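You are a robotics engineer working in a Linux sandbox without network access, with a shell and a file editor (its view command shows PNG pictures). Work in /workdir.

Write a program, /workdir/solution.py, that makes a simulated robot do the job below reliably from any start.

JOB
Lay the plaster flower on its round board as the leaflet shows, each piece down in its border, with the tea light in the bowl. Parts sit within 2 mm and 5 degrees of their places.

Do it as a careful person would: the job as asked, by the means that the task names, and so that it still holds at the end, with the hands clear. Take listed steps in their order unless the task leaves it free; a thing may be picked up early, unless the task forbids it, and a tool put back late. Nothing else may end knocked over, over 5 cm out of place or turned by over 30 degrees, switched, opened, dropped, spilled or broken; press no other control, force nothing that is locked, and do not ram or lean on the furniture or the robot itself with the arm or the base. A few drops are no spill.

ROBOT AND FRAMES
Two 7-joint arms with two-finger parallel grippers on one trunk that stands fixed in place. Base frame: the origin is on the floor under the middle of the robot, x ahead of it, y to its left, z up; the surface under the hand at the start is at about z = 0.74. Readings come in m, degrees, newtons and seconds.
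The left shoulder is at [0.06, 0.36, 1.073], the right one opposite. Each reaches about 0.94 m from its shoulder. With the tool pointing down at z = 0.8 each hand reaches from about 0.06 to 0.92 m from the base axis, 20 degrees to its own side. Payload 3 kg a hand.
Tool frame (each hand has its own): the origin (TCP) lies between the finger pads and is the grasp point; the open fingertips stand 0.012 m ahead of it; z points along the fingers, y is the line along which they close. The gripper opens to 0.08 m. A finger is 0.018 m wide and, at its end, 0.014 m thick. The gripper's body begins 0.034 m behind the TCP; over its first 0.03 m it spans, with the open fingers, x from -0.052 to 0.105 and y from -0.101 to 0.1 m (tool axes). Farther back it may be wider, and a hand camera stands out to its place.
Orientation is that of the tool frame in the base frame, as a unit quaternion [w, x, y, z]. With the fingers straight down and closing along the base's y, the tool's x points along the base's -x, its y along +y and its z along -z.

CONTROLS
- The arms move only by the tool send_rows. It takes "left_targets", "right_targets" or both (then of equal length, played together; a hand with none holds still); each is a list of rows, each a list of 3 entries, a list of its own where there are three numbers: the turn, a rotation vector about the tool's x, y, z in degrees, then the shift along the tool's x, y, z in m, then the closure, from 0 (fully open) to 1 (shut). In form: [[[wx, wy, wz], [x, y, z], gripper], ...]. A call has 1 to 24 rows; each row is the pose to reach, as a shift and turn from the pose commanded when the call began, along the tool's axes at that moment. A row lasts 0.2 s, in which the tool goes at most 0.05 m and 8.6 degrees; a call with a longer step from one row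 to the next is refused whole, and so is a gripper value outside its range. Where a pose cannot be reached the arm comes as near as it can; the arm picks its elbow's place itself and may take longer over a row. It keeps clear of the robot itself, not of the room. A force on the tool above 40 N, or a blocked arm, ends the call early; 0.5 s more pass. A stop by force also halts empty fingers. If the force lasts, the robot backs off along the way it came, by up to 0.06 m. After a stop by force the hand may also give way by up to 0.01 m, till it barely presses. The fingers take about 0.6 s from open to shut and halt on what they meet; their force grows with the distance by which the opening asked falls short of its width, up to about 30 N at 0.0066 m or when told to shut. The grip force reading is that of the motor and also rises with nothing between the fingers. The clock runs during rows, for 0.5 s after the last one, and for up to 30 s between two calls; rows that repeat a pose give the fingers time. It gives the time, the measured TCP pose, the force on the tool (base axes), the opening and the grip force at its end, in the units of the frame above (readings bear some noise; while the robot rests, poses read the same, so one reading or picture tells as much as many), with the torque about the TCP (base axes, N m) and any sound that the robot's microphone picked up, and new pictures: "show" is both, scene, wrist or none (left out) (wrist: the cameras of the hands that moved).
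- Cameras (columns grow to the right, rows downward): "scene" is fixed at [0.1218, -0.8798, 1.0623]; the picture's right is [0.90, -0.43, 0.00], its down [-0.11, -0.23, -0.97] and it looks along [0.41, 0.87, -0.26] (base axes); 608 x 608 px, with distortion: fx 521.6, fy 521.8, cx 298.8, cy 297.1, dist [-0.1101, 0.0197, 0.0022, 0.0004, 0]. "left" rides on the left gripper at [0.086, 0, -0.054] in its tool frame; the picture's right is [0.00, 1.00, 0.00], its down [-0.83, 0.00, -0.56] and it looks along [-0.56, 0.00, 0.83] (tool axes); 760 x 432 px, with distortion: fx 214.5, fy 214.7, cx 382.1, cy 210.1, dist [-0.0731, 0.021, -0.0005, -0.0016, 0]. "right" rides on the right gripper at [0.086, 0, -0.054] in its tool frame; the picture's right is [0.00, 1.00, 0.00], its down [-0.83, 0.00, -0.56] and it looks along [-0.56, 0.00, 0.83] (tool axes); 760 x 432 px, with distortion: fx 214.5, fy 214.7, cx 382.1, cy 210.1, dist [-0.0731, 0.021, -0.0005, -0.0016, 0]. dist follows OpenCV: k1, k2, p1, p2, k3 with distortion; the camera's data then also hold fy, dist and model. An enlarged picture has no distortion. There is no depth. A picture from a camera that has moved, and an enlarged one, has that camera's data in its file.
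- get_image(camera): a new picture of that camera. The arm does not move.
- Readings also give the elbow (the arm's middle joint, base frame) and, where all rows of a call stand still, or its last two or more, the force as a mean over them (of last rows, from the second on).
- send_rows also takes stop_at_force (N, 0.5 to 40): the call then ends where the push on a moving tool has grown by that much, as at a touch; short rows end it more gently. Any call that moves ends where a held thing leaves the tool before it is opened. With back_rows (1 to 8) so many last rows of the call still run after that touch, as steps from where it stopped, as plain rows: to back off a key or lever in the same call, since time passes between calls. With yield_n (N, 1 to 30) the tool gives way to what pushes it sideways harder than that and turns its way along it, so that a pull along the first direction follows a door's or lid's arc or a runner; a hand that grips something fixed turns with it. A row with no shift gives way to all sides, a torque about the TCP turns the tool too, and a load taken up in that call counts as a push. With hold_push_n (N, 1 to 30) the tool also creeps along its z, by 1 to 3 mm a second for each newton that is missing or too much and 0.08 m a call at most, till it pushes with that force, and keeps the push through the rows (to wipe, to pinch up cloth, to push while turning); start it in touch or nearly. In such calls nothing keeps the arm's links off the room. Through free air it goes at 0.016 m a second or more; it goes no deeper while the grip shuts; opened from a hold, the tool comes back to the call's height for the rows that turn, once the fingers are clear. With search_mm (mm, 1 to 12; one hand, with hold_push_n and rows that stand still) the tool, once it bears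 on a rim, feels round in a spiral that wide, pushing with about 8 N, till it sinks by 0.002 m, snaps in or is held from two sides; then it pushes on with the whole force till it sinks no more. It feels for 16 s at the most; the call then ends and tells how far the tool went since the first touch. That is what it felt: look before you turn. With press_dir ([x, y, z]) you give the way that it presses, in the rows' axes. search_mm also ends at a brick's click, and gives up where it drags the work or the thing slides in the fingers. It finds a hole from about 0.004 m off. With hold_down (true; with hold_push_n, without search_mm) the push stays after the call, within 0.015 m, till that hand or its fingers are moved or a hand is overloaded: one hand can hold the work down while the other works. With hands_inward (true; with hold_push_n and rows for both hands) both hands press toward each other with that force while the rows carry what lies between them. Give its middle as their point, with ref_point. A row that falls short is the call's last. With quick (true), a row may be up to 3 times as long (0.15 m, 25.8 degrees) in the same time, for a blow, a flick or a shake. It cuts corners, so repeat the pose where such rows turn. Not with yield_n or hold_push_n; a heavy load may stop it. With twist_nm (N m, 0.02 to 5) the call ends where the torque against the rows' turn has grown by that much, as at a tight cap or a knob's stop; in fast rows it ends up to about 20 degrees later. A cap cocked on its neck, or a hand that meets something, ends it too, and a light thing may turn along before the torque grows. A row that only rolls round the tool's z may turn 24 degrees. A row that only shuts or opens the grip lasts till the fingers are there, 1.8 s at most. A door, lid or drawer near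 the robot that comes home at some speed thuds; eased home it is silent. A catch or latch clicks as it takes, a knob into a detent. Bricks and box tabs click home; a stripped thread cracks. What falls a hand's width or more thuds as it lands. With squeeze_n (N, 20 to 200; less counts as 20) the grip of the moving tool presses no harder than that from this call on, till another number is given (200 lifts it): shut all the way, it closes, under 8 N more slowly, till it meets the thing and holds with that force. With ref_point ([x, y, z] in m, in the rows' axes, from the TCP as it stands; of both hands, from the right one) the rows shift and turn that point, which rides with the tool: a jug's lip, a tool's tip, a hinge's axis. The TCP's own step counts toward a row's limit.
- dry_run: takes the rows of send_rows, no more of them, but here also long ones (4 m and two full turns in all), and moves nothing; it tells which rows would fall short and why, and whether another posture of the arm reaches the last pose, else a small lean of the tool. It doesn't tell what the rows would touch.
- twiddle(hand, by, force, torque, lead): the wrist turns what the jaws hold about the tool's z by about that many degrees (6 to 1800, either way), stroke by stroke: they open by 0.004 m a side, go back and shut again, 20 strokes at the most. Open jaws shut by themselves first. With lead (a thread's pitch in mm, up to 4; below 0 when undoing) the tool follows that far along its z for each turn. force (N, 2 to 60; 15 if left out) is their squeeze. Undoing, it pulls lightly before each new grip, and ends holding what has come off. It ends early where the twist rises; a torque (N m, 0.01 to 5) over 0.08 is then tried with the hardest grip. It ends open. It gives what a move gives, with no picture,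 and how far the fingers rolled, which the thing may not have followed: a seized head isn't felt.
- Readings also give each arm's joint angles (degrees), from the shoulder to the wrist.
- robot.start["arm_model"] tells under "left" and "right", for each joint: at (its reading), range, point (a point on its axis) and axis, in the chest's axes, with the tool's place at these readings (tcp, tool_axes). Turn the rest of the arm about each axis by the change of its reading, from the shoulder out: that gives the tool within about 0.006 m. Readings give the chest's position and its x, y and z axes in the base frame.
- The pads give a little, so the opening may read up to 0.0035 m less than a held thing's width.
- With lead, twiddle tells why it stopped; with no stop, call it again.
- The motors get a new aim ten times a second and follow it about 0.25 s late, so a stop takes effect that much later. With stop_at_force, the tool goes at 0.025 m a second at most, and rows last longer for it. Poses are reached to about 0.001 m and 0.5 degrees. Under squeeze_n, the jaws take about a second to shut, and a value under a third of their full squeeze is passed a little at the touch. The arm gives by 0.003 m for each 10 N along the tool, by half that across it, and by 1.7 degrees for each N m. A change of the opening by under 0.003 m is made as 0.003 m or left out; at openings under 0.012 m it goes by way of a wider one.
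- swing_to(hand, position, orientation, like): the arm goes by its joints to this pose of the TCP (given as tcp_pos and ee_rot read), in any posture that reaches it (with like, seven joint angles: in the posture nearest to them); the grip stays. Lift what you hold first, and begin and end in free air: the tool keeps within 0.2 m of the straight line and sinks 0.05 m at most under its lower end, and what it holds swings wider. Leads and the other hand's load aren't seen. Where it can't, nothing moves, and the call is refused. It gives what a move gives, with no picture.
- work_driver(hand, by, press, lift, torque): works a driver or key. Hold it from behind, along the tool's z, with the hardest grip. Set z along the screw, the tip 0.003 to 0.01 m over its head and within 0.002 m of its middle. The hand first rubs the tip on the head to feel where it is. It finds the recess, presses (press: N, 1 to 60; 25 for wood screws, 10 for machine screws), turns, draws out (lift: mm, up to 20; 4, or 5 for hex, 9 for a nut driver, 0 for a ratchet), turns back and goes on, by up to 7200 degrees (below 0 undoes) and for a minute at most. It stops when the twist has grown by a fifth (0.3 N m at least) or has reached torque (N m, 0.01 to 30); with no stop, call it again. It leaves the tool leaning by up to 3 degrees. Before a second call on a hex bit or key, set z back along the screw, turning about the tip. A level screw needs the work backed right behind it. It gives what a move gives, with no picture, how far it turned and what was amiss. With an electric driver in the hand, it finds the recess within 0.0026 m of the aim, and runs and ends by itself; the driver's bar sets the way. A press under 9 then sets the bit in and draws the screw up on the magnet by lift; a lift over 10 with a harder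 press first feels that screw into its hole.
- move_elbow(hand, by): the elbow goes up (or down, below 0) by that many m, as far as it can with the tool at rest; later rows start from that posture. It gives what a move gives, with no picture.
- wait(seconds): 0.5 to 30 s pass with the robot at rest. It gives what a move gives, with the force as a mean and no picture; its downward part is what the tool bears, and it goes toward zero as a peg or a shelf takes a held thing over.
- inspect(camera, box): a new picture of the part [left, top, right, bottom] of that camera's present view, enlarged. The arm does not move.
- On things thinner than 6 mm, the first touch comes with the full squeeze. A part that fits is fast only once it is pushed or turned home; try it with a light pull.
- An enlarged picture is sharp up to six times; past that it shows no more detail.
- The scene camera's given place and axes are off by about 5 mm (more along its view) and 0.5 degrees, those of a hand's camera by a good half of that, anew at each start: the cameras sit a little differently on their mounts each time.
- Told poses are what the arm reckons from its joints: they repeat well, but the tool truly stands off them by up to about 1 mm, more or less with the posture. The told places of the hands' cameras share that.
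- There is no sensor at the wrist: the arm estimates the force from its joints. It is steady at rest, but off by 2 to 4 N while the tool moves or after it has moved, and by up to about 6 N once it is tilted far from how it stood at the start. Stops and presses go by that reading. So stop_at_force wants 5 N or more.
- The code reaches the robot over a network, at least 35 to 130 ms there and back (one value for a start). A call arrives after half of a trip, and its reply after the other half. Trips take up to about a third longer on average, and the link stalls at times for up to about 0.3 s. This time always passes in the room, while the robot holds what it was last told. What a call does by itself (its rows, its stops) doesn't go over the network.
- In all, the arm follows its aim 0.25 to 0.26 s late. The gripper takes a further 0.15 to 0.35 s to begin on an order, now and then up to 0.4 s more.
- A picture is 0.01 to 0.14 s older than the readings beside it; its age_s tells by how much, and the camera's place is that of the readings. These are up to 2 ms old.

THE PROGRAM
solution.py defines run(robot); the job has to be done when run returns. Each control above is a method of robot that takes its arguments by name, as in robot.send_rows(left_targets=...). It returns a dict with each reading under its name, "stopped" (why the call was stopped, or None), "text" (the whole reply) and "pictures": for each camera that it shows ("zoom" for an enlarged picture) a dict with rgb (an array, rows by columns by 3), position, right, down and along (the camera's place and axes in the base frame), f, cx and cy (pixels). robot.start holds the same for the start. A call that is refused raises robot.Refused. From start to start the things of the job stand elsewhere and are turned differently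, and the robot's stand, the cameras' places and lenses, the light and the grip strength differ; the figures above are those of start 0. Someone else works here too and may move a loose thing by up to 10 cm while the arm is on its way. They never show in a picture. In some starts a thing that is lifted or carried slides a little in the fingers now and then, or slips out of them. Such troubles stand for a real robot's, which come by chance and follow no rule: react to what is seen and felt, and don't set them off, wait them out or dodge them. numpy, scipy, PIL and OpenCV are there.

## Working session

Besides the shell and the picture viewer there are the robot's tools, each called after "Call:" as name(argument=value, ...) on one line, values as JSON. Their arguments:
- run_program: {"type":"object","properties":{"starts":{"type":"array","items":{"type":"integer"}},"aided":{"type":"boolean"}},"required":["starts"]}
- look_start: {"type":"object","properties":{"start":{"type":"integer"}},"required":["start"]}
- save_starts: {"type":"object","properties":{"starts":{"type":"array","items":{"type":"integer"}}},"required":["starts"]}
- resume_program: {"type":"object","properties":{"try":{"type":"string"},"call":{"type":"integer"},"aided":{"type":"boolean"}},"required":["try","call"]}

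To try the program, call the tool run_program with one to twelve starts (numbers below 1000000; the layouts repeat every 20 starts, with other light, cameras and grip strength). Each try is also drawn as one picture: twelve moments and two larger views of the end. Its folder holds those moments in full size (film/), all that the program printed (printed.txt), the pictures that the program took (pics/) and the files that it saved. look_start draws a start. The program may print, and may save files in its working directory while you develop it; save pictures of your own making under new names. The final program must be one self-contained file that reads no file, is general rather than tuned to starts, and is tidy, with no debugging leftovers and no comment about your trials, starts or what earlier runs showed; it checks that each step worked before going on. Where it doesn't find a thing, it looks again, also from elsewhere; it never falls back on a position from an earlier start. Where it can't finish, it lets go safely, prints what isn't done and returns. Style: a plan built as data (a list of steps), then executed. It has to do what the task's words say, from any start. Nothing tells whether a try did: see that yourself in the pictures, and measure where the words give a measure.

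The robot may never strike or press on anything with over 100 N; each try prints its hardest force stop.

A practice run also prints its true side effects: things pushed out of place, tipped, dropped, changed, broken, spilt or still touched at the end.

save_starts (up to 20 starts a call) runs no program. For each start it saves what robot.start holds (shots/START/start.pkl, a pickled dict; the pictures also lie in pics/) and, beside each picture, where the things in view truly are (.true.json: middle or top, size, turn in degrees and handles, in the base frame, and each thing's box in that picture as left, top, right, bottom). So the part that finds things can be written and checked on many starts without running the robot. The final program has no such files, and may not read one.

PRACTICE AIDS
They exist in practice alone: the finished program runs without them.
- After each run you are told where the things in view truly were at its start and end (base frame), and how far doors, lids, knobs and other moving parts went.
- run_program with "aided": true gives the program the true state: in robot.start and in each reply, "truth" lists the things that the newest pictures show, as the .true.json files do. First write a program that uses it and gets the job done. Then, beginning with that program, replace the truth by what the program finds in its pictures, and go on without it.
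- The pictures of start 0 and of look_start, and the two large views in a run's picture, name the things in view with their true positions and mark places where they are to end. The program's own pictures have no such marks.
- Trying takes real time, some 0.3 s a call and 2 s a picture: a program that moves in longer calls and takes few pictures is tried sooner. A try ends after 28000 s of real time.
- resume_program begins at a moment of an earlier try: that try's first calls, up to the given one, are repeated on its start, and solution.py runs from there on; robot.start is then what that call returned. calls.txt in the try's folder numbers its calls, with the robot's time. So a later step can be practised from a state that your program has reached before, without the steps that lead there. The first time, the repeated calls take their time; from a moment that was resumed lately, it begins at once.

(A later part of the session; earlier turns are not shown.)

```bash
cd /workdir && wc -l src/*.py && cat src/a_head.py src/b_vision.py
```

```text
  192 src/a_head.py
  340 src/b_vision.py
  198 src/c_arm.py
  527 src/d_job.py
   54 src/z_dev.py
 1311 total
"""Lay the plaster flower on its board in the leaflet's order, with the tea light in the bowl.

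The hand cameras are calibrated on the dots of the board. Each piece is found, taken by its
upper half and carried over its border. There the piece and the board are measured with the same
camera, so that neither the camera's mount nor the arm's own error counts. The piece is then
lowered, let go and checked.

Lengths are in metres, angles in degrees, poses are 4 x 4 matrices in the base frame. A piece's
frame lies in the middle of its underside, the board's in the middle of its upper face.
"""
from dataclasses import dataclass
from itertools import product

import cv2
import numpy as np
from scipy.ndimage import gaussian_filter1d
from scipy.optimize import least_squares, linear_sum_assignment
from scipy.spatial.transform import Rotation


# ---------------------------------------------------------------- geometry

def pose(x=0.0, y=0.0, z=0.0, yaw=0.0):
    c, s = np.cos(np.radians(yaw)), np.sin(np.radians(yaw))
    return np.array([[c, -s, 0, x], [s, c, 0, y], [0, 0, 1, z], [0, 0, 0, 1.0]])


def twist(shift=(0, 0, 0), turn=(0, 0, 0)):
    """The pose made of a shift and a rotation vector."""
    result = pose(*shift)
    result[:3, :3] = Rotation.from_rotvec(turn, degrees=True).as_matrix()
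    return result


def inverse(frame):
    return np.linalg.inv(frame)


def apply(frame, points):
    return points @ frame[:3, :3].T + frame[:3, 3]


def turn_of(frame):
    return Rotation.from_matrix(frame[:3, :3]).as_rotvec(degrees=True)


def yaw_of(frame):
    return np.degrees(np.arctan2(frame[1, 0], frame[0, 0]))


def tilt_of(frame):
    return np.degrees(np.arccos(np.clip(frame[2, 2], -1, 1)))


def wrap(angle, period=360):
    return (angle + period / 2) % period - period / 2


def levelled(frame, z):
    return pose(frame[0, 3], frame[1, 3], z, yaw_of(frame))


def raised(frame, by):
    return pose(z=by) @ frame


def apart(first, second):
    """The level distance between two poses."""
    return np.linalg.norm(first[:2, 3] - second[:2, 3])


def at_height(points, z):
    return np.concatenate([points, np.full(points.shape[:-1] + (1,), z)], axis=-1)


def circle(radius, count, phase=0.0):
    angles = np.radians(phase + np.arange(count) * 360 / count)
    return radius * np.c_[np.cos(angles), np.sin(angles)]


def mirrored(half_mm):
    """A closed, anticlockwise outline from its upper half in millimetres."""
    half = np.array(half_mm) / 1000
    return np.r_[half, half[::-1] * [1, -1]]


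def edge_normals(outline):
    edges = np.roll(outline, -1, axis=0) - outline
    return np.c_[edges[:, 1], -edges[:, 0]] / np.linalg.norm(edges, axis=1)[:, None]


def outside(outline, points):
    """How far points lie outside a convex outline; below zero within it."""
    normals = edge_normals(outline)
    return (points[..., :2] @ normals.T - (outline * normals).sum(1)).max(-1)


def box_points(xs, ys, zs):
    return np.array(list(product(xs, ys, zs)), float)


def disc(radius):
    size = 2 * int(round(radius)) + 1
    return cv2.getStructuringElement(cv2.MORPH_ELLIPSE, (size, size))


# ---------------------------------------------------------------- the kit and the plan

TABLE_Z = 0.74
BOARD_RADIUS = 0.148
BOARD_Z = TABLE_Z + 0.012
BORDER_HEIGHT = 0.006
LEAFLET_WIDTH, LEAFLET_DEPTH, LEAFLET_HEIGHT, LEAFLET_LEAN = 0.42, 0.2, 0.265, 30


@dataclass(frozen=True, eq=False)
class Shape:
    outline: np.ndarray     # seen from above
    height: float
    mark: np.ndarray        # the middle of the line drawn on its top, or else its rim
    mark_width: object      # that line's width: per edge, the same all round, or 0 for a rim
    period: int             # the turn after which it looks the same; 0 if it is round
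    widest_at: float        # where along its length the fingers take it
    tip_height: float       # how far over its underside the fingertips stay
    sinks: float            # how deep it sits in its seat


def plaster(half_mm, period, widest_at):
    """A plaster piece: its white line runs between 0.6 and 0.7 times its outline."""
    outline = mirrored(half_mm)
    widths = 0.1 * (outline * edge_normals(outline)).sum(1)
    return Shape(outline, 0.0181, 0.65 * outline, widths, period, widest_at, 0.008, BORDER_HEIGHT)


PETAL = plaster([(25.6, 4.1), (20.1, 12.1), (12.2, 17.1), (3, 19), (-8, 17.2), (-22, 11.5),
                 (-36, 3)], 360, 0.002)
LEAF = plaster([(23, 3), (12, 11.5), (0.01, 14.5), (-0.01, 14.5), (-12, 11.5), (-23, 3)], 180, 0.0)
BOWL = Shape(circle(0.027, 24), 0.022, circle(0.0235, 48), 0.001, 0, 0.0, 0.010, BORDER_HEIGHT)
CANDLE = Shape(circle(0.019, 24), 0.0174, circle(0.01905, 48), 0, 0, 0.0, 0.0115, 0.010)


@dataclass(frozen=True, eq=False)
class Kind:
    name: str
    shape: Shape
    hues: tuple             # None for a white thing
    saturation: float       # the least for a coloured thing, the most for a white one


LAMP_BOWL = Kind("lamp bowl", BOWL, (205, 245), 0.5)
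PINK_PETAL = Kind("pink petal", PETAL, (305, 355), 0.28)
ORANGE_PETAL = Kind("orange petal", PETAL, (6, 31), 0.42)
GREEN_LEAF = Kind("green leaf", LEAF, (85, 165), 0.2)
YELLOW_LEAF = Kind("yellow leaf", LEAF, (34, 62), 0.42)
TEA_LIGHT = Kind("tea light", CANDLE, None, 0.32)
KINDS = (LAMP_BOWL, PINK_PETAL, ORANGE_PETAL, GREEN_LEAF, YELLOW_LEAF, TEA_LIGHT)


@dataclass(frozen=True, eq=False)
class Place:
    kind: Kind
    seat: np.ndarray        # in the board's frame, or in the frame of the piece that it lies in
    within: object = None   # the place of that piece


def ring_of(kind, radius, first):
    return [Place(kind, pose(yaw=first + turn) @ pose(x=radius)) for turn in (0, 120, 240)]


MIDDLE = Place(LAMP_BOWL, pose())

# The leaflet's steps 2 to 7; its step 1 is the bare board.
PLAN = [
    ("set the bowl in the middle", [MIDDLE]),
    ("lay the pink petals", ring_of(PINK_PETAL, 0.076, 30)),
    ("lay the orange petals", ring_of(ORANGE_PETAL, 0.076, 90)),
    ("lay the green leaves", ring_of(GREEN_LEAF, 0.110, 60)),
    ("lay the yellow leaves", ring_of(YELLOW_LEAF, 0.110, 0)),
    ("put the tea light in the bowl", [Place(TEA_LIGHT, pose(z=0.012), MIDDLE)]),
]
PLACES = [place for _, places in PLAN for place in places]

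# The board has a coloured dot in each border, and white dots round its edge.
DOTTED = [place for place in PLACES if place.kind.shape.period]
COLOUR_DOTS = np.array([place.seat[:3, 3] for place in DOTTED])
WHITE_DOTS = at_height(circle(0.143, 48), 0)
COLOUR_DOT_RADIUS, WHITE_DOT_RADIUS = 0.007, 0.0018


class Trouble(Exception):
    """A move didn't work out; it may be tried anew."""


# ---------------------------------------------------------------- pictures

def lens_pixels(lens, points):
    """Where points, given in a camera's frame, show in its picture."""
    depth = np.maximum(points[..., 2], 1e-3)
    x, y = np.clip(points[..., 0] / depth, -9, 9), np.clip(points[..., 1] / depth, -9, 9)
    k1, k2, p1, p2, k3 = lens.get("dist", np.zeros(5))
    r2 = x * x + y * y
    gain = 1 + r2 * (k1 + r2 * (k2 + r2 * k3))
    u = lens["f"] * (x * gain + 2 * p1 * x * y + p2 * (r2 + 2 * x * x))
    v = lens.get("fy", lens["f"]) * (y * gain + p1 * (r2 + 2 * y * y) + 2 * p2 * x * y)
    return np.stack([u + lens["cx"], v + lens["cy"]], axis=-1)


def grid(frame, half_x, half_y, step):
    """Points on a frame's x-y plane, as an image with x along the rows and y down the columns."""
    count_x, count_y = round(half_x / step), round(half_y / step)
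    x, y = np.meshgrid(np.arange(-count_x, count_x + 1), np.arange(-count_y, count_y + 1))
    return apply(frame, at_height(np.stack([x, y], axis=-1) * step, 0))


class View:
    """A picture together with its camera's pose."""

    def __init__(self, picture, camera):
        self.lens = picture
        self.rgb = picture["rgb"].astype(np.float32) / 255
        self.camera = camera

    def colours(self, points):
        """The colours at an image-shaped array of points; black where the picture ends."""
        pixels = lens_pixels(self.lens, apply(inverse(self.camera), points)) - 0.5
        pixels = np.clip(pixels, -9, 9999).astype(np.float32)
        return cv2.remap(self.rgb, pixels[..., 0], pixels[..., 1], cv2.INTER_LINEAR)

    def rays(self, points):
        """The sight lines to points, as unit vectors in the camera's frame."""
        local = apply(inverse(self.camera), points)
        return local / np.linalg.norm(local, axis=-1, keepdims=True)

    def distance(self, frame):
        return np.linalg.norm(frame[:3, 3] - self.camera[:3, 3])

    def onto(self, frame, z):
        """A pose moved along its sight line to a height, and levelled."""
        eye = self.camera[:3, 3]
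        sight = frame[:3, 3] - eye
        return pose(*(eye + sight * (z - eye[2]) / sight[2]), yaw_of(frame))


def hit_plane(camera, rays, frame):
    """Where a camera's sight lines meet a frame's x-y plane, in that frame."""
    relative = inverse(frame) @ camera
    directions = rays @ relative[:3, :3].T
    return relative[:2, 3] - directions[:, :2] * (relative[2, 3] / directions[:, 2:])


def coloured(rgb, kind):
    """The mask of all that has the colour of a kind."""
    hue, saturation, value = cv2.split(cv2.cvtColor(rgb, cv2.COLOR_RGB2HSV))
    lit = value > 0.03
    usual = np.median(value[lit]) if lit.any() else 1.0
    if kind.hues is None:
        return (saturation < kind.saturation) & (value > min(1.55 * usual, 0.9))
    floor = 1.25 * usual if kind.hues[0] > 300 or kind.hues[0] < 60 else 0.4 * usual
    return ((hue > kind.hues[0]) & (hue < kind.hues[1]) & (saturation > kind.saturation)
            & (value > min(floor, 0.5)))


# ---------------------------------------------------------------- finding the board

def find_dots(view, board, dots, radius, reach):
    """The dots of one size that show whole near where they should, and the sight lines to them."""
    offsets = grid(pose(), reach, reach, radius / 6).reshape(-1, 3)
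    spread = np.linalg.norm(offsets, axis=1)
    offsets, spread = offsets[spread <= reach], spread[spread <= reach]
    rim = spread > 0.88 * reach
    middles = dots.copy()
    for _ in range(4):
        rgb = view.colours(apply(board, middles[:, None] + offsets))
        ground = np.median(rgb[:, rim], axis=1)
        contrast = np.linalg.norm(rgb - ground[:, None], axis=2)
        peak = np.percentile(contrast, 100 - 25 * (radius / reach) ** 2, axis=1)
        weight = np.clip((contrast / (peak[:, None] + 1e-6) - 0.5) * 3 + 0.5, 0, 1)
        shift = weight @ offsets / (weight.sum(1)[:, None] + 1e-6)
        middles += shift
    size = np.sqrt(weight.mean(1)) * reach / radius
    inertia = np.sqrt(2 * weight @ spread ** 2 / (weight.sum(1) + 1e-6)) / radius
    good = ((peak > 0.15) & (abs(size - 1.03) < 0.25) & (inertia < 1.15 * size)
            & (weight[:, rim].max(1) < 0.3) & (np.linalg.norm(shift, axis=1) < 0.1 * radius)
            & (ground[:, 0] > ground[:, 1]) & (rgb.max(2).min(1) > 0.01))
    return dots[good], view.rays(apply(board, middles[good]))


def ray_misfit(camera, board, dots, rays):
    local = apply(inverse(camera) @ board, dots)
    return (local / np.linalg.norm(local, axis=1, keepdims=True) - rays).ravel()


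def fit_board(view, guess):
    """The board's pose as this view has it, its dots and their sight lines; None if it's not there."""
    board = guess
    for _ in range(2):
        found = [find_dots(view, board, WHITE_DOTS, WHITE_DOT_RADIUS, 0.0045),
                 find_dots(view, board, COLOUR_DOTS, COLOUR_DOT_RADIUS, 0.0092)]
        dots, rays = (np.concatenate(part) for part in zip(*found))
        if len(dots) < 8:
            return None

        def moved(x):
            return guess @ twist(x[:3] / 1000, x[3:])

        def misfit(x):
            prior = x / [10, 10, 3, 0.4, 0.4, 5]
            return np.r_[ray_misfit(view.camera, moved(x), dots, rays) / 0.0005, prior]

        board = moved(least_squares(misfit, np.zeros(6), loss="cauchy").x)
    close = np.linalg.norm(ray_misfit(view.camera, board, dots, rays).reshape(-1, 3), axis=1) < 0.002
    if close.sum() < max(8, 0.7 * len(dots)) or np.ptp(dots[close], axis=0).max() < 0.1:
        return None
    return board, dots[close], rays[close]


def spot_board(view, around, reach):
    """The middle of the dark red disc, roughly; None if there is none."""
    step = 0.004
    points = grid(around, reach, reach, step)
    rgb = view.colours(points)
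    red = (rgb[..., 0] > 1.1 * rgb[..., 2]) & (rgb[..., 0] > 1.15 * rgb[..., 1])
    blue = rgb[..., 2] > 1.03 * rgb[..., 0]
    radii = np.linalg.norm(grid(pose(), 0.18, 0.18, step), axis=-1)
    face, surround = radii < BOARD_RADIUS, (radii > BOARD_RADIUS + 0.008) & (radii < 0.18)
    share = [cv2.filter2D(mask.astype(np.float32), -1, area / area.sum(),
                          borderType=cv2.BORDER_CONSTANT)
             for mask, area in ((red, face), (blue, face), (blue, surround))]
    score = share[0] - share[1] + share[2]
    best = np.unravel_index(score.argmax(), score.shape)
    return pose(*points[best]) if share[0][best] > 0.4 and score[best] > 0.8 else None


def search_board(view, rough):
    """Like fit_board, but from a rough middle, with nothing known of the board's turn."""
    step = 0.0008
    points = grid(rough, 0.18, 0.18, step)
    white = cv2.morphologyEx(view.colours(points).min(2), cv2.MORPH_TOPHAT, disc(0.004 / step))
    white = cv2.GaussianBlur(np.clip(white, 0, 0.3), (0, 0), 0.001 / step)
    centre, radius = white.shape[0] // 2, round(0.148 / step)
    best = (-1.0,)
    for phase in np.arange(0, 7.5, 0.5):
        comb = np.zeros((2 * radius + 1,) * 2, np.float32)
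        for x, y, _ in np.round(apply(pose(yaw=phase), WHITE_DOTS) / step).astype(int):
            comb[radius + y, radius + x] = 1
        _, score, _, (x, y) = cv2.minMaxLoc(cv2.matchTemplate(white, comb, cv2.TM_CCORR))
        best = max(best, (score, phase, (x + radius - centre) * step, (y + radius - centre) * step))
    _, phase, x, y = best
    middle = apply(rough, np.array([x, y, 0]))
    masks = {kind: coloured(view.colours(points), kind) for kind in {p.kind for p in DOTTED}}

    def colour_match(board):
        """How well the dots, or the pieces that lie on them, have the colours of the plan."""
        total = 0
        for place in DOTTED:
            shape, seat = place.kind.shape, board @ place.seat
            shares = []
            for probe in (at_height(circle(0.004, 8), 0), at_height(0.85 * shape.outline, shape.height)):
                spots = hit_plane(view.camera, view.rays(apply(seat, probe)), rough) / step
                x, y = np.clip(np.round(spots).astype(int) + centre, 0, 2 * centre).T
                shares.append(masks[place.kind][y, x].mean())
            total += sum(shares)
        return total

    turns = [pose(*middle, yaw_of(rough) + phase + turn) for turn in np.arange(0, 120, 7.5)]
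    guess = max(turns, key=colour_match)
    return fit_board(view, guess) if colour_match(guess) > 5 else None


def find_leaflet(views, board):
    """The middle of the leaflet's lower edge, with x pointing behind it; None if it isn't seen."""
    step = 0.003
    along = np.linspace(-0.27, 0.27, 181)
    on_edge = abs(along) < LEAFLET_WIDTH / 2
    weights = np.where(on_edge, 1 / on_edge.sum(), -0.5 / (~on_edge).sum())[:, None]
    best = (0.35, None)
    for yaw in range(-40, 41, 2):
        points = grid(pose(*board[:2, 3], TABLE_Z, yaw) @ pose(x=0.27), 0.18, 0.6, step)
        edge = 0
        for view in views:
            red = view.colours(points)[..., 0]
            rise = np.roll(red, -2, axis=1) / (np.roll(red, 2, axis=1) + 1e-3)
            edge = np.maximum(edge, np.clip((rise - 1.15) / 0.5, 0, 1) * (np.roll(red, 3, axis=1) > 0.02))
        score = cv2.filter2D(edge, -1, weights, borderType=cv2.BORDER_CONSTANT)[:, 3:-3]
        row, column = np.unravel_index(score.argmax(), score.shape)
        if score[row, column] > best[0]:
            best = (score[row, column], pose(*points[row, column + 3], yaw))
    return best[1]


# ---------------------------------------------------------------- finding pieces

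def spot_pieces(view, kind):
    """The rough poses of all patches that have the colour and about the size of a kind."""
    step, shape = 0.0015, kind.shape
    points = grid(pose(0.55, 0, TABLE_Z + 0.8 * shape.height), 0.5, 0.85, step)
    mask = coloured(view.colours(points), kind).astype(np.uint8)
    if kind.hues is None:
        mask = cv2.morphologyEx(mask, cv2.MORPH_OPEN, disc(0.010 / step))
    else:
        mask = cv2.morphologyEx(mask, cv2.MORPH_CLOSE, disc(0.003 / step))
        for contour in cv2.findContours(mask, cv2.RETR_LIST, cv2.CHAIN_APPROX_SIMPLE)[0]:
            if cv2.contourArea(contour) * step ** 2 < 0.0007:
                cv2.drawContours(mask, [contour], 0, 1, cv2.FILLED)
        mask = cv2.morphologyEx(mask, cv2.MORPH_OPEN, disc(0.008 / step))
    area = cv2.contourArea((shape.outline / step).astype(np.float32))
    _, _, sizes, middles = cv2.connectedComponentsWithStats(mask)
    return [pose(*points[round(y), round(x), :2], TABLE_Z)
            for size, (x, y) in zip(sizes[1:, cv2.CC_STAT_AREA], middles[1:]) if 0.4 < size / area < 5]


def spot_tubs(view):
    """The near ends of pink patches too large for a petal: there the plaster tub stands."""
    step = 0.004
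    points = grid(pose(0.7, 0, TABLE_Z), 0.8, 1.1, step)
    mask = cv2.morphologyEx(coloured(view.colours(points), PINK_PETAL).astype(np.uint8),
                            cv2.MORPH_CLOSE, disc(0.012 / step))
    count, labels, sizes, _ = cv2.connectedComponentsWithStats(mask)
    patches = [points[labels == label] for label in range(1, count)
               if sizes[label, cv2.CC_STAT_AREA] * step ** 2 > 0.006]
    return [pose(*patch[np.linalg.norm(patch - view.camera[:3, 3], axis=1).argmin()])
            for patch in patches]


def mark_signal(rgb, shape):
    """The grey picture in which a shape's mark stands out bright."""
    if shape is BOWL:
        return rgb[..., 0] + rgb[..., 1] - 1.2 * rgb[..., 2]
    return rgb[..., 0] if shape is CANDLE else rgb.min(-1)


def mark_samples(shape):
    """Points along a shape's mark, with its normal and its width at each."""
    ends = np.roll(shape.mark, -1, axis=0)
    widths = np.broadcast_to(shape.mark_width, len(ends))
    samples = []
    for start, end, normal, width in zip(shape.mark, ends, edge_normals(shape.mark), widths):
        count = int(np.linalg.norm(end - start) / 0.0011)
        for share in (np.arange(count) + 1) / (count + 1):
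            samples.append([*(start + share * (end - start)), *normal, width])
    samples = np.array(samples)
    return samples[:, :2], samples[:, 2:4], samples[:, 4]


def match_mark(view, kind, top, reach):
    """The pose in the plane of top, within reach of it, at which the kind's mark shows best."""
    step, shape = 0.0005, kind.shape
    rgb = view.colours(grid(top, reach + 0.032, reach + 0.032, step))
    signal = mark_signal(rgb, shape)
    if kind.hues is not None:
        near = cv2.dilate(coloured(rgb, kind).astype(np.uint8), disc(0.0025 / step))
        signal = np.minimum(cv2.morphologyEx(signal, cv2.MORPH_TOPHAT, disc(0.0022 / step)), 0.3) * near
    signal = cv2.GaussianBlur(signal, (0, 0), 0.0005 / step)
    points, normals, widths = mark_samples(shape)
    flank = normals * (widths[:, None] / 2 + 0.002)
    taps = [(points, 1), (points + flank, -0.5), (points - flank, -0.5)]
    if kind.hues is None:
        taps = [(points - flank, 1), (points + flank, -1)]
    radius = round(0.032 / step)
    best = (-np.inf,)
    for yaw in range(0, shape.period or 1, 6):
        comb = np.zeros((2 * radius + 1,) * 2, np.float32)
        for spots, weight in taps:
            x, y = (np.round(spots @ pose(yaw=yaw)[:2, :2].T / step).astype(int) + radius).T
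            np.add.at(comb, (y, x), weight)
        scores = cv2.matchTemplate(signal, comb, cv2.TM_CCORR)
        _, score, _, spot = cv2.minMaxLoc(scores)
        best = max(best, (score, yaw, *((np.array(spot) - len(scores) // 2) * step)))
    _, yaw, x, y = best
    return top @ pose(x, y, 0, wrap(yaw, shape.period or 360))


def trace_mark(view, shape, top, samples, reach):
    """How far outward of each sample the mark shows, and whether it is distinct there."""
    step = 0.00005
    points, normals, widths = samples
    count = round((reach + 0.003) / step)
    across = np.arange(-count, count + 1) * step
    probes = apply(top, at_height(points[:, None] + across[:, None] * normals[:, None], 0))
    rgb = view.colours(probes)
    blur = max(0.0002, 0.6 * view.distance(top) / view.lens["f"])
    slope = gaussian_filter1d(mark_signal(rgb, shape), blur / step, axis=1, order=1) * blur / step
    rows = np.arange(len(points))
    middles = count + np.arange(-round(reach / step), round(reach / step) + 1)
    half = np.round(widths / 2 / step).astype(int)[:, None]
    fall = -slope[rows[:, None], middles + half]
    rise = slope[rows[:, None], middles - half] if widths.any() else fall
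    best = np.sqrt(np.maximum(fall, 0) * np.maximum(rise, 0)).argmax(1)
    strength = np.minimum(fall[rows, best], rise[rows, best])
    window = np.arange(-round(2 * blur / step), round(2 * blur / step) + 1)
    edges = []
    for sign in (1, -1) if widths.any() else (1,):
        cells = np.clip(middles[best][:, None] + sign * half + window, 0, 2 * count)
        steep = -sign * slope[rows[:, None], cells]
        weight = np.maximum(steep - 0.5 * steep.max(1, keepdims=True), 1e-9)
        edges.append((weight * across[cells]).sum(1) / weight.sum(1))
    distinct = (strength > 0.02) & (rgb.max(2)[:, middles].min(1) > 0.01)
    return np.mean(edges, axis=0), distinct


def fit_piece(view, kind, guess, reach, least=0.7):
    """The pose of a piece that lies within reach of a guess; None if none shows.

    At least the given share of its mark has to be seen.
    """
    shape = kind.shape
    points, normals, _ = samples = mark_samples(shape)
    start = top = match_mark(view, kind, guess @ pose(z=shape.height), reach)
    grain = max(0.00006, 0.3 * view.distance(top) / view.lens["f"])
    x = np.zeros(6)

    def moved(x):
        return start @ twist(x[:3] / 1000, x[3:])

    for search in (0.003, 0.002, 0.001, 0.0007):
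        offsets, distinct = trace_mark(view, shape, top, samples, search)
        if distinct.mean() < 0.6 * least:
            return None
        rays = view.rays(apply(top, at_height(points + offsets[:, None] * normals, 0)))

        def gaps(x):
            return ((hit_plane(view.camera, rays, moved(x)) - points) * normals).sum(1)

        def misfit(x):
            return np.r_[gaps(x)[distinct] / grain, x / [20, 20, 10, 10, 10, 20 if shape.period else 0.1]]

        x = least_squares(misfit, x, loss="cauchy", f_scale=search / 0.0005).x
        top = moved(x)
    if (distinct & (abs(gaps(x)) < 0.0002 + 2 * grain)).mean() < least:
        return None
    return top @ pose(z=-shape.height)
```

```bash
cd /workdir && cat src/c_arm.py
```

```text
# ---------------------------------------------------------------- arms

# A hand's frame is its tool frame turned over: z points up the fingers, x away from the camera.
FLIP = np.diag([-1.0, 1.0, -1.0, 1.0])
FULL_OPENING = 0.08
FINGERTIP = 0.012
WRIST_RISE, WRIST_OFFSET, LONGEST_STRETCH = 0.207, 0.088, 0.708
HAND_BULK = np.r_[
    box_points((-0.052, 0, 0.052), (-0.101, -0.05, 0, 0.05, 0.101), (0.034, 0.12)),
    box_points((-0.105, -0.08), (-0.025, 0.025), (0.034,)),
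    box_points((-0.13,), (-0.03, 0.03), (0.06, 0.11)),
    np.concatenate([at_height(circle(0.07, 8), z) for z in (0.15, 0.22, 0.3)]),
]
PICTURE_CLEAR_ROWS = 0.62   # the share of a hand camera's picture above the fingers


def fingertips(opening):
    sides = [side * (opening / 2 + depth) for side in (-1, 1) for depth in (0, 0.007, 0.014)]
    return box_points((-0.009, 0, 0.009), sides, (-FINGERTIP,))


def camera_pose(picture):
    axes = np.c_[picture["right"], picture["down"], picture["along"]]
    result = pose(*picture["position"])
    result[:3, :3] = Rotation.from_matrix(axes).as_matrix()
    return result


class Arm:
    """One arm with its gripper and its camera."""

    def __init__(self, robot, name):
        self.robot, self.name = robot, name
        self.side = 1 if name == "left" else -1
        self.shoulder = (np.array(robot.start["chest position"])
                         + robot.start["arm_model"][name]["point"][1])
        self.closure = 0.0
        self.note(robot.start)
        self.lens = robot.start["pictures"][name]
        self.mount = inverse(self.hand) @ camera_pose(self.lens)
        self.rest = pose(0.38, 0.52 * self.side, 1.04) @ twist(turn=(0, 15, 0))

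    def note(self, reply):
        w, x, y, z = reply[self.name + "_ee_rot"]
        tool = pose(*reply[self.name + "_tcp_pos"])
        tool[:3, :3] = Rotation.from_quat([x, y, z, w]).as_matrix()
        self.hand = tool @ FLIP
        self.opening = reply[self.name + "_opening"]

    # -- what the arm can do

    def polar(self, hand):
        """Radius and bearing from the shoulder, height, and the wrist's roll off its mid range."""
        x, y = hand[:2, 3] - self.shoulder[:2]
        bearing = np.degrees(np.arctan2(y, x))
        roll = wrap(yaw_of(hand) - bearing + 45 * self.side)
        return np.array([np.hypot(x, y), bearing, hand[2, 3], roll])

    def strain(self, hand):
        """A cost that grows toward the arm's limits and is infinite beyond them."""
        radius, _, _, roll = self.polar(hand)
        span = apply(hand, np.array([0, 0, WRIST_RISE])) - self.shoulder
        along = span @ hand[:3, 2]
        stretch = np.hypot(along, np.sqrt(span @ span - along ** 2) - WRIST_OFFSET)
        if stretch > LONGEST_STRETCH or abs(roll) > 152:
            return np.inf
        return (40 * max(0, stretch - 0.68) + 0.04 * max(0, abs(roll) - 115)
                + 15 * max(0, 0.3 - radius) + 6 * max(0, -self.side * hand[1, 3] - 0.1))

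    def between(self, start, goal, shares):
        """Poses on the way from one to another, round the shoulder and within the wrist's range."""
        first, last = self.polar(start), self.polar(goal)
        leans = [turn_of(pose(yaw=-yaw_of(hand)) @ hand) for hand in (start, goal)]
        poses = []
        for share in shares:
            radius, bearing, z, roll = first + share * (last - first)
            x, y = self.shoulder[:2] + circle(radius, 1, bearing)[0]
            lean = twist(turn=leans[0] + share * (leans[1] - leans[0]))
            poses.append(pose(x, y, z, roll + bearing - 45 * self.side) @ lean)
        return poses

    def rows(self, poses):
        rows, before = [], np.zeros(3)
        for hand in poses:
            change = FLIP @ inverse(self.hand) @ hand @ FLIP
            turn = turn_of(change)
            if np.linalg.norm(turn - before) > 180:
                turn *= 1 - 360 / np.linalg.norm(turn)
            rows.append([turn.tolist(), change[:3, 3].tolist(), self.closure])
            before = turn
        return rows

    def can_follow(self, goals):
        """Whether the robot's own dry run gets through these poses."""
        poses = []
        for start, goal in zip([self.hand] + goals, goals):
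            count = 3 if apart(start, goal) > 0.01 or abs(yaw_of(inverse(start) @ goal)) > 5 else 1
            poses += self.between(start, goal, np.arange(1, count + 1) / count)
        try:
            reply = self.robot.dry_run(**{self.name + "_targets": self.rows(poses)})
        except self.robot.Refused:
            return False
        return f"{self.name} hand would fall short" not in reply

    # -- moving

    def send(self, poses, **options):
        try:
            reply = self.robot.send_rows(**{self.name + "_targets": self.rows(poses)}, **options)
        except self.robot.Refused as refusal:
            raise Trouble(f"the {self.name} arm refused a move: {refusal}") from refusal
        self.note(reply)
        return reply["stopped"]

    def way(self, start, goal, pace):
        """Poses a row apart that ease from one pose to another."""
        probe = self.between(start, goal, np.linspace(0, 1, 9))
        steps = [inverse(one) @ other for one, other in zip(probe, probe[1:])]
        rows = 8 * max(max(np.linalg.norm(step[:3, 3]) / pace, np.linalg.norm(turn_of(step)) / 7.5)
                       for step in steps)
        speeds = np.r_[0.3, 0.7, np.ones(max(0, int(np.ceil(rows - 2)))), 0.7, 0.3]
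        return self.between(start, goal, np.cumsum(speeds) / speeds.sum())

    def move(self, *goals, pace=0.04):
        """Goes through poses in free air and comes to rest at the last."""
        poses = [hand for start, goal in zip((self.hand,) + goals, goals)
                 for hand in self.way(start, goal, pace)]
        poses += poses[-1:] * 2
        for first in range(0, len(poses), 22):
            stopped = self.send(poses[first:first + 22])
            if stopped:
                raise Trouble(f"the {self.name} arm was stopped: {stopped}")
        miss = inverse(goals[-1]) @ self.hand
        if np.linalg.norm(miss[:3, 3]) > 0.005 or np.linalg.norm(turn_of(miss)) > 3:
            raise Trouble(f"the {self.name} arm fell short")

    def lower(self, goal, pace):
        """Feels its way to a pose just below; returns the height that is left where it touched."""
        count = int(np.ceil(np.linalg.norm(goal[:3, 3] - self.hand[:3, 3]) / pace))
        count = min(max(count, 1), 22)
        self.send(self.between(self.hand, goal, np.arange(1, count + 1) / count) + [goal],
                  stop_at_force=7)
        return self.hand[2, 3] - goal[2, 3]

    def open_to(self, opening):
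        """Moves the fingers alone; 0 shuts them on what lies between them."""
        self.closure = float(np.clip(1 - opening / FULL_OPENING, 0, 1))
        self.send([self.hand] * 3)

    # -- looking

    def look(self):
        """The camera's whole view, without the part that the gripper takes up."""
        picture = dict(self.robot.get_image(camera=self.name)["pictures"][self.name])
        picture["rgb"] = picture["rgb"][:int(PICTURE_CLEAR_ROWS * len(picture["rgb"]))]
        return View(picture, self.hand @ self.mount)

    def look_at(self, middle, radius):
        """An enlarged view of a level disc, or of as much of it as the camera has before it."""
        camera = self.hand @ self.mount
        height, width = self.lens["rgb"].shape[:2]
        rim = apply(middle, at_height(circle(radius, 48), 0))
        pixels = lens_pixels(self.lens, apply(inverse(camera), rim))
        limit = [width, 0.8 * height]
        low, high = np.clip(pixels.min(0), 0, limit), np.clip(pixels.max(0), 0, limit)
        centre = (low + high) / 2
        half = np.maximum((high - low) / 2, [width / 12, height / 12])
        box = np.r_[np.maximum(centre - half, 0), np.minimum(centre + half, [width, height])]
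        reply = self.robot.inspect(camera=self.name, box=[int(round(edge)) for edge in box])
        return View(reply["pictures"]["zoom"], camera)

    def look_for(self, kind, guess, reach, least=0.7):
        """The pose of a piece near a guess, or None, and the view in which it was sought."""
        view = self.look_at(guess @ pose(z=kind.shape.height), reach + 0.028)
        return fit_piece(view, kind, guess, reach, least), view

    def calibrate(self, sightings, board):
        """Corrects the camera's mount by views of the board from several sides.

        Returns the board's pose, or None if the views don't agree.
        """
        def unpack(x):
            return (self.mount @ twist(x[:3] / 1000, x[3:6]),
                    levelled(board @ pose(x[6] / 1000, x[7] / 1000, 0, x[8]), BOARD_Z))

        def misfits(x):
            mount, plate = unpack(x)
            return np.concatenate([ray_misfit(hand @ mount, plate, dots, rays)
                                   for hand, dots, rays in sightings])

        x = least_squares(lambda x: np.r_[misfits(x) / 0.003, x[:6] / [3, 3, 3, 0.4, 0.4, 0.4]],
                          np.zeros(9)).x
        if np.sqrt(np.mean(misfits(x) ** 2)) > 0.004:
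            return None
        self.mount, board = unpack(x)
        return board
```

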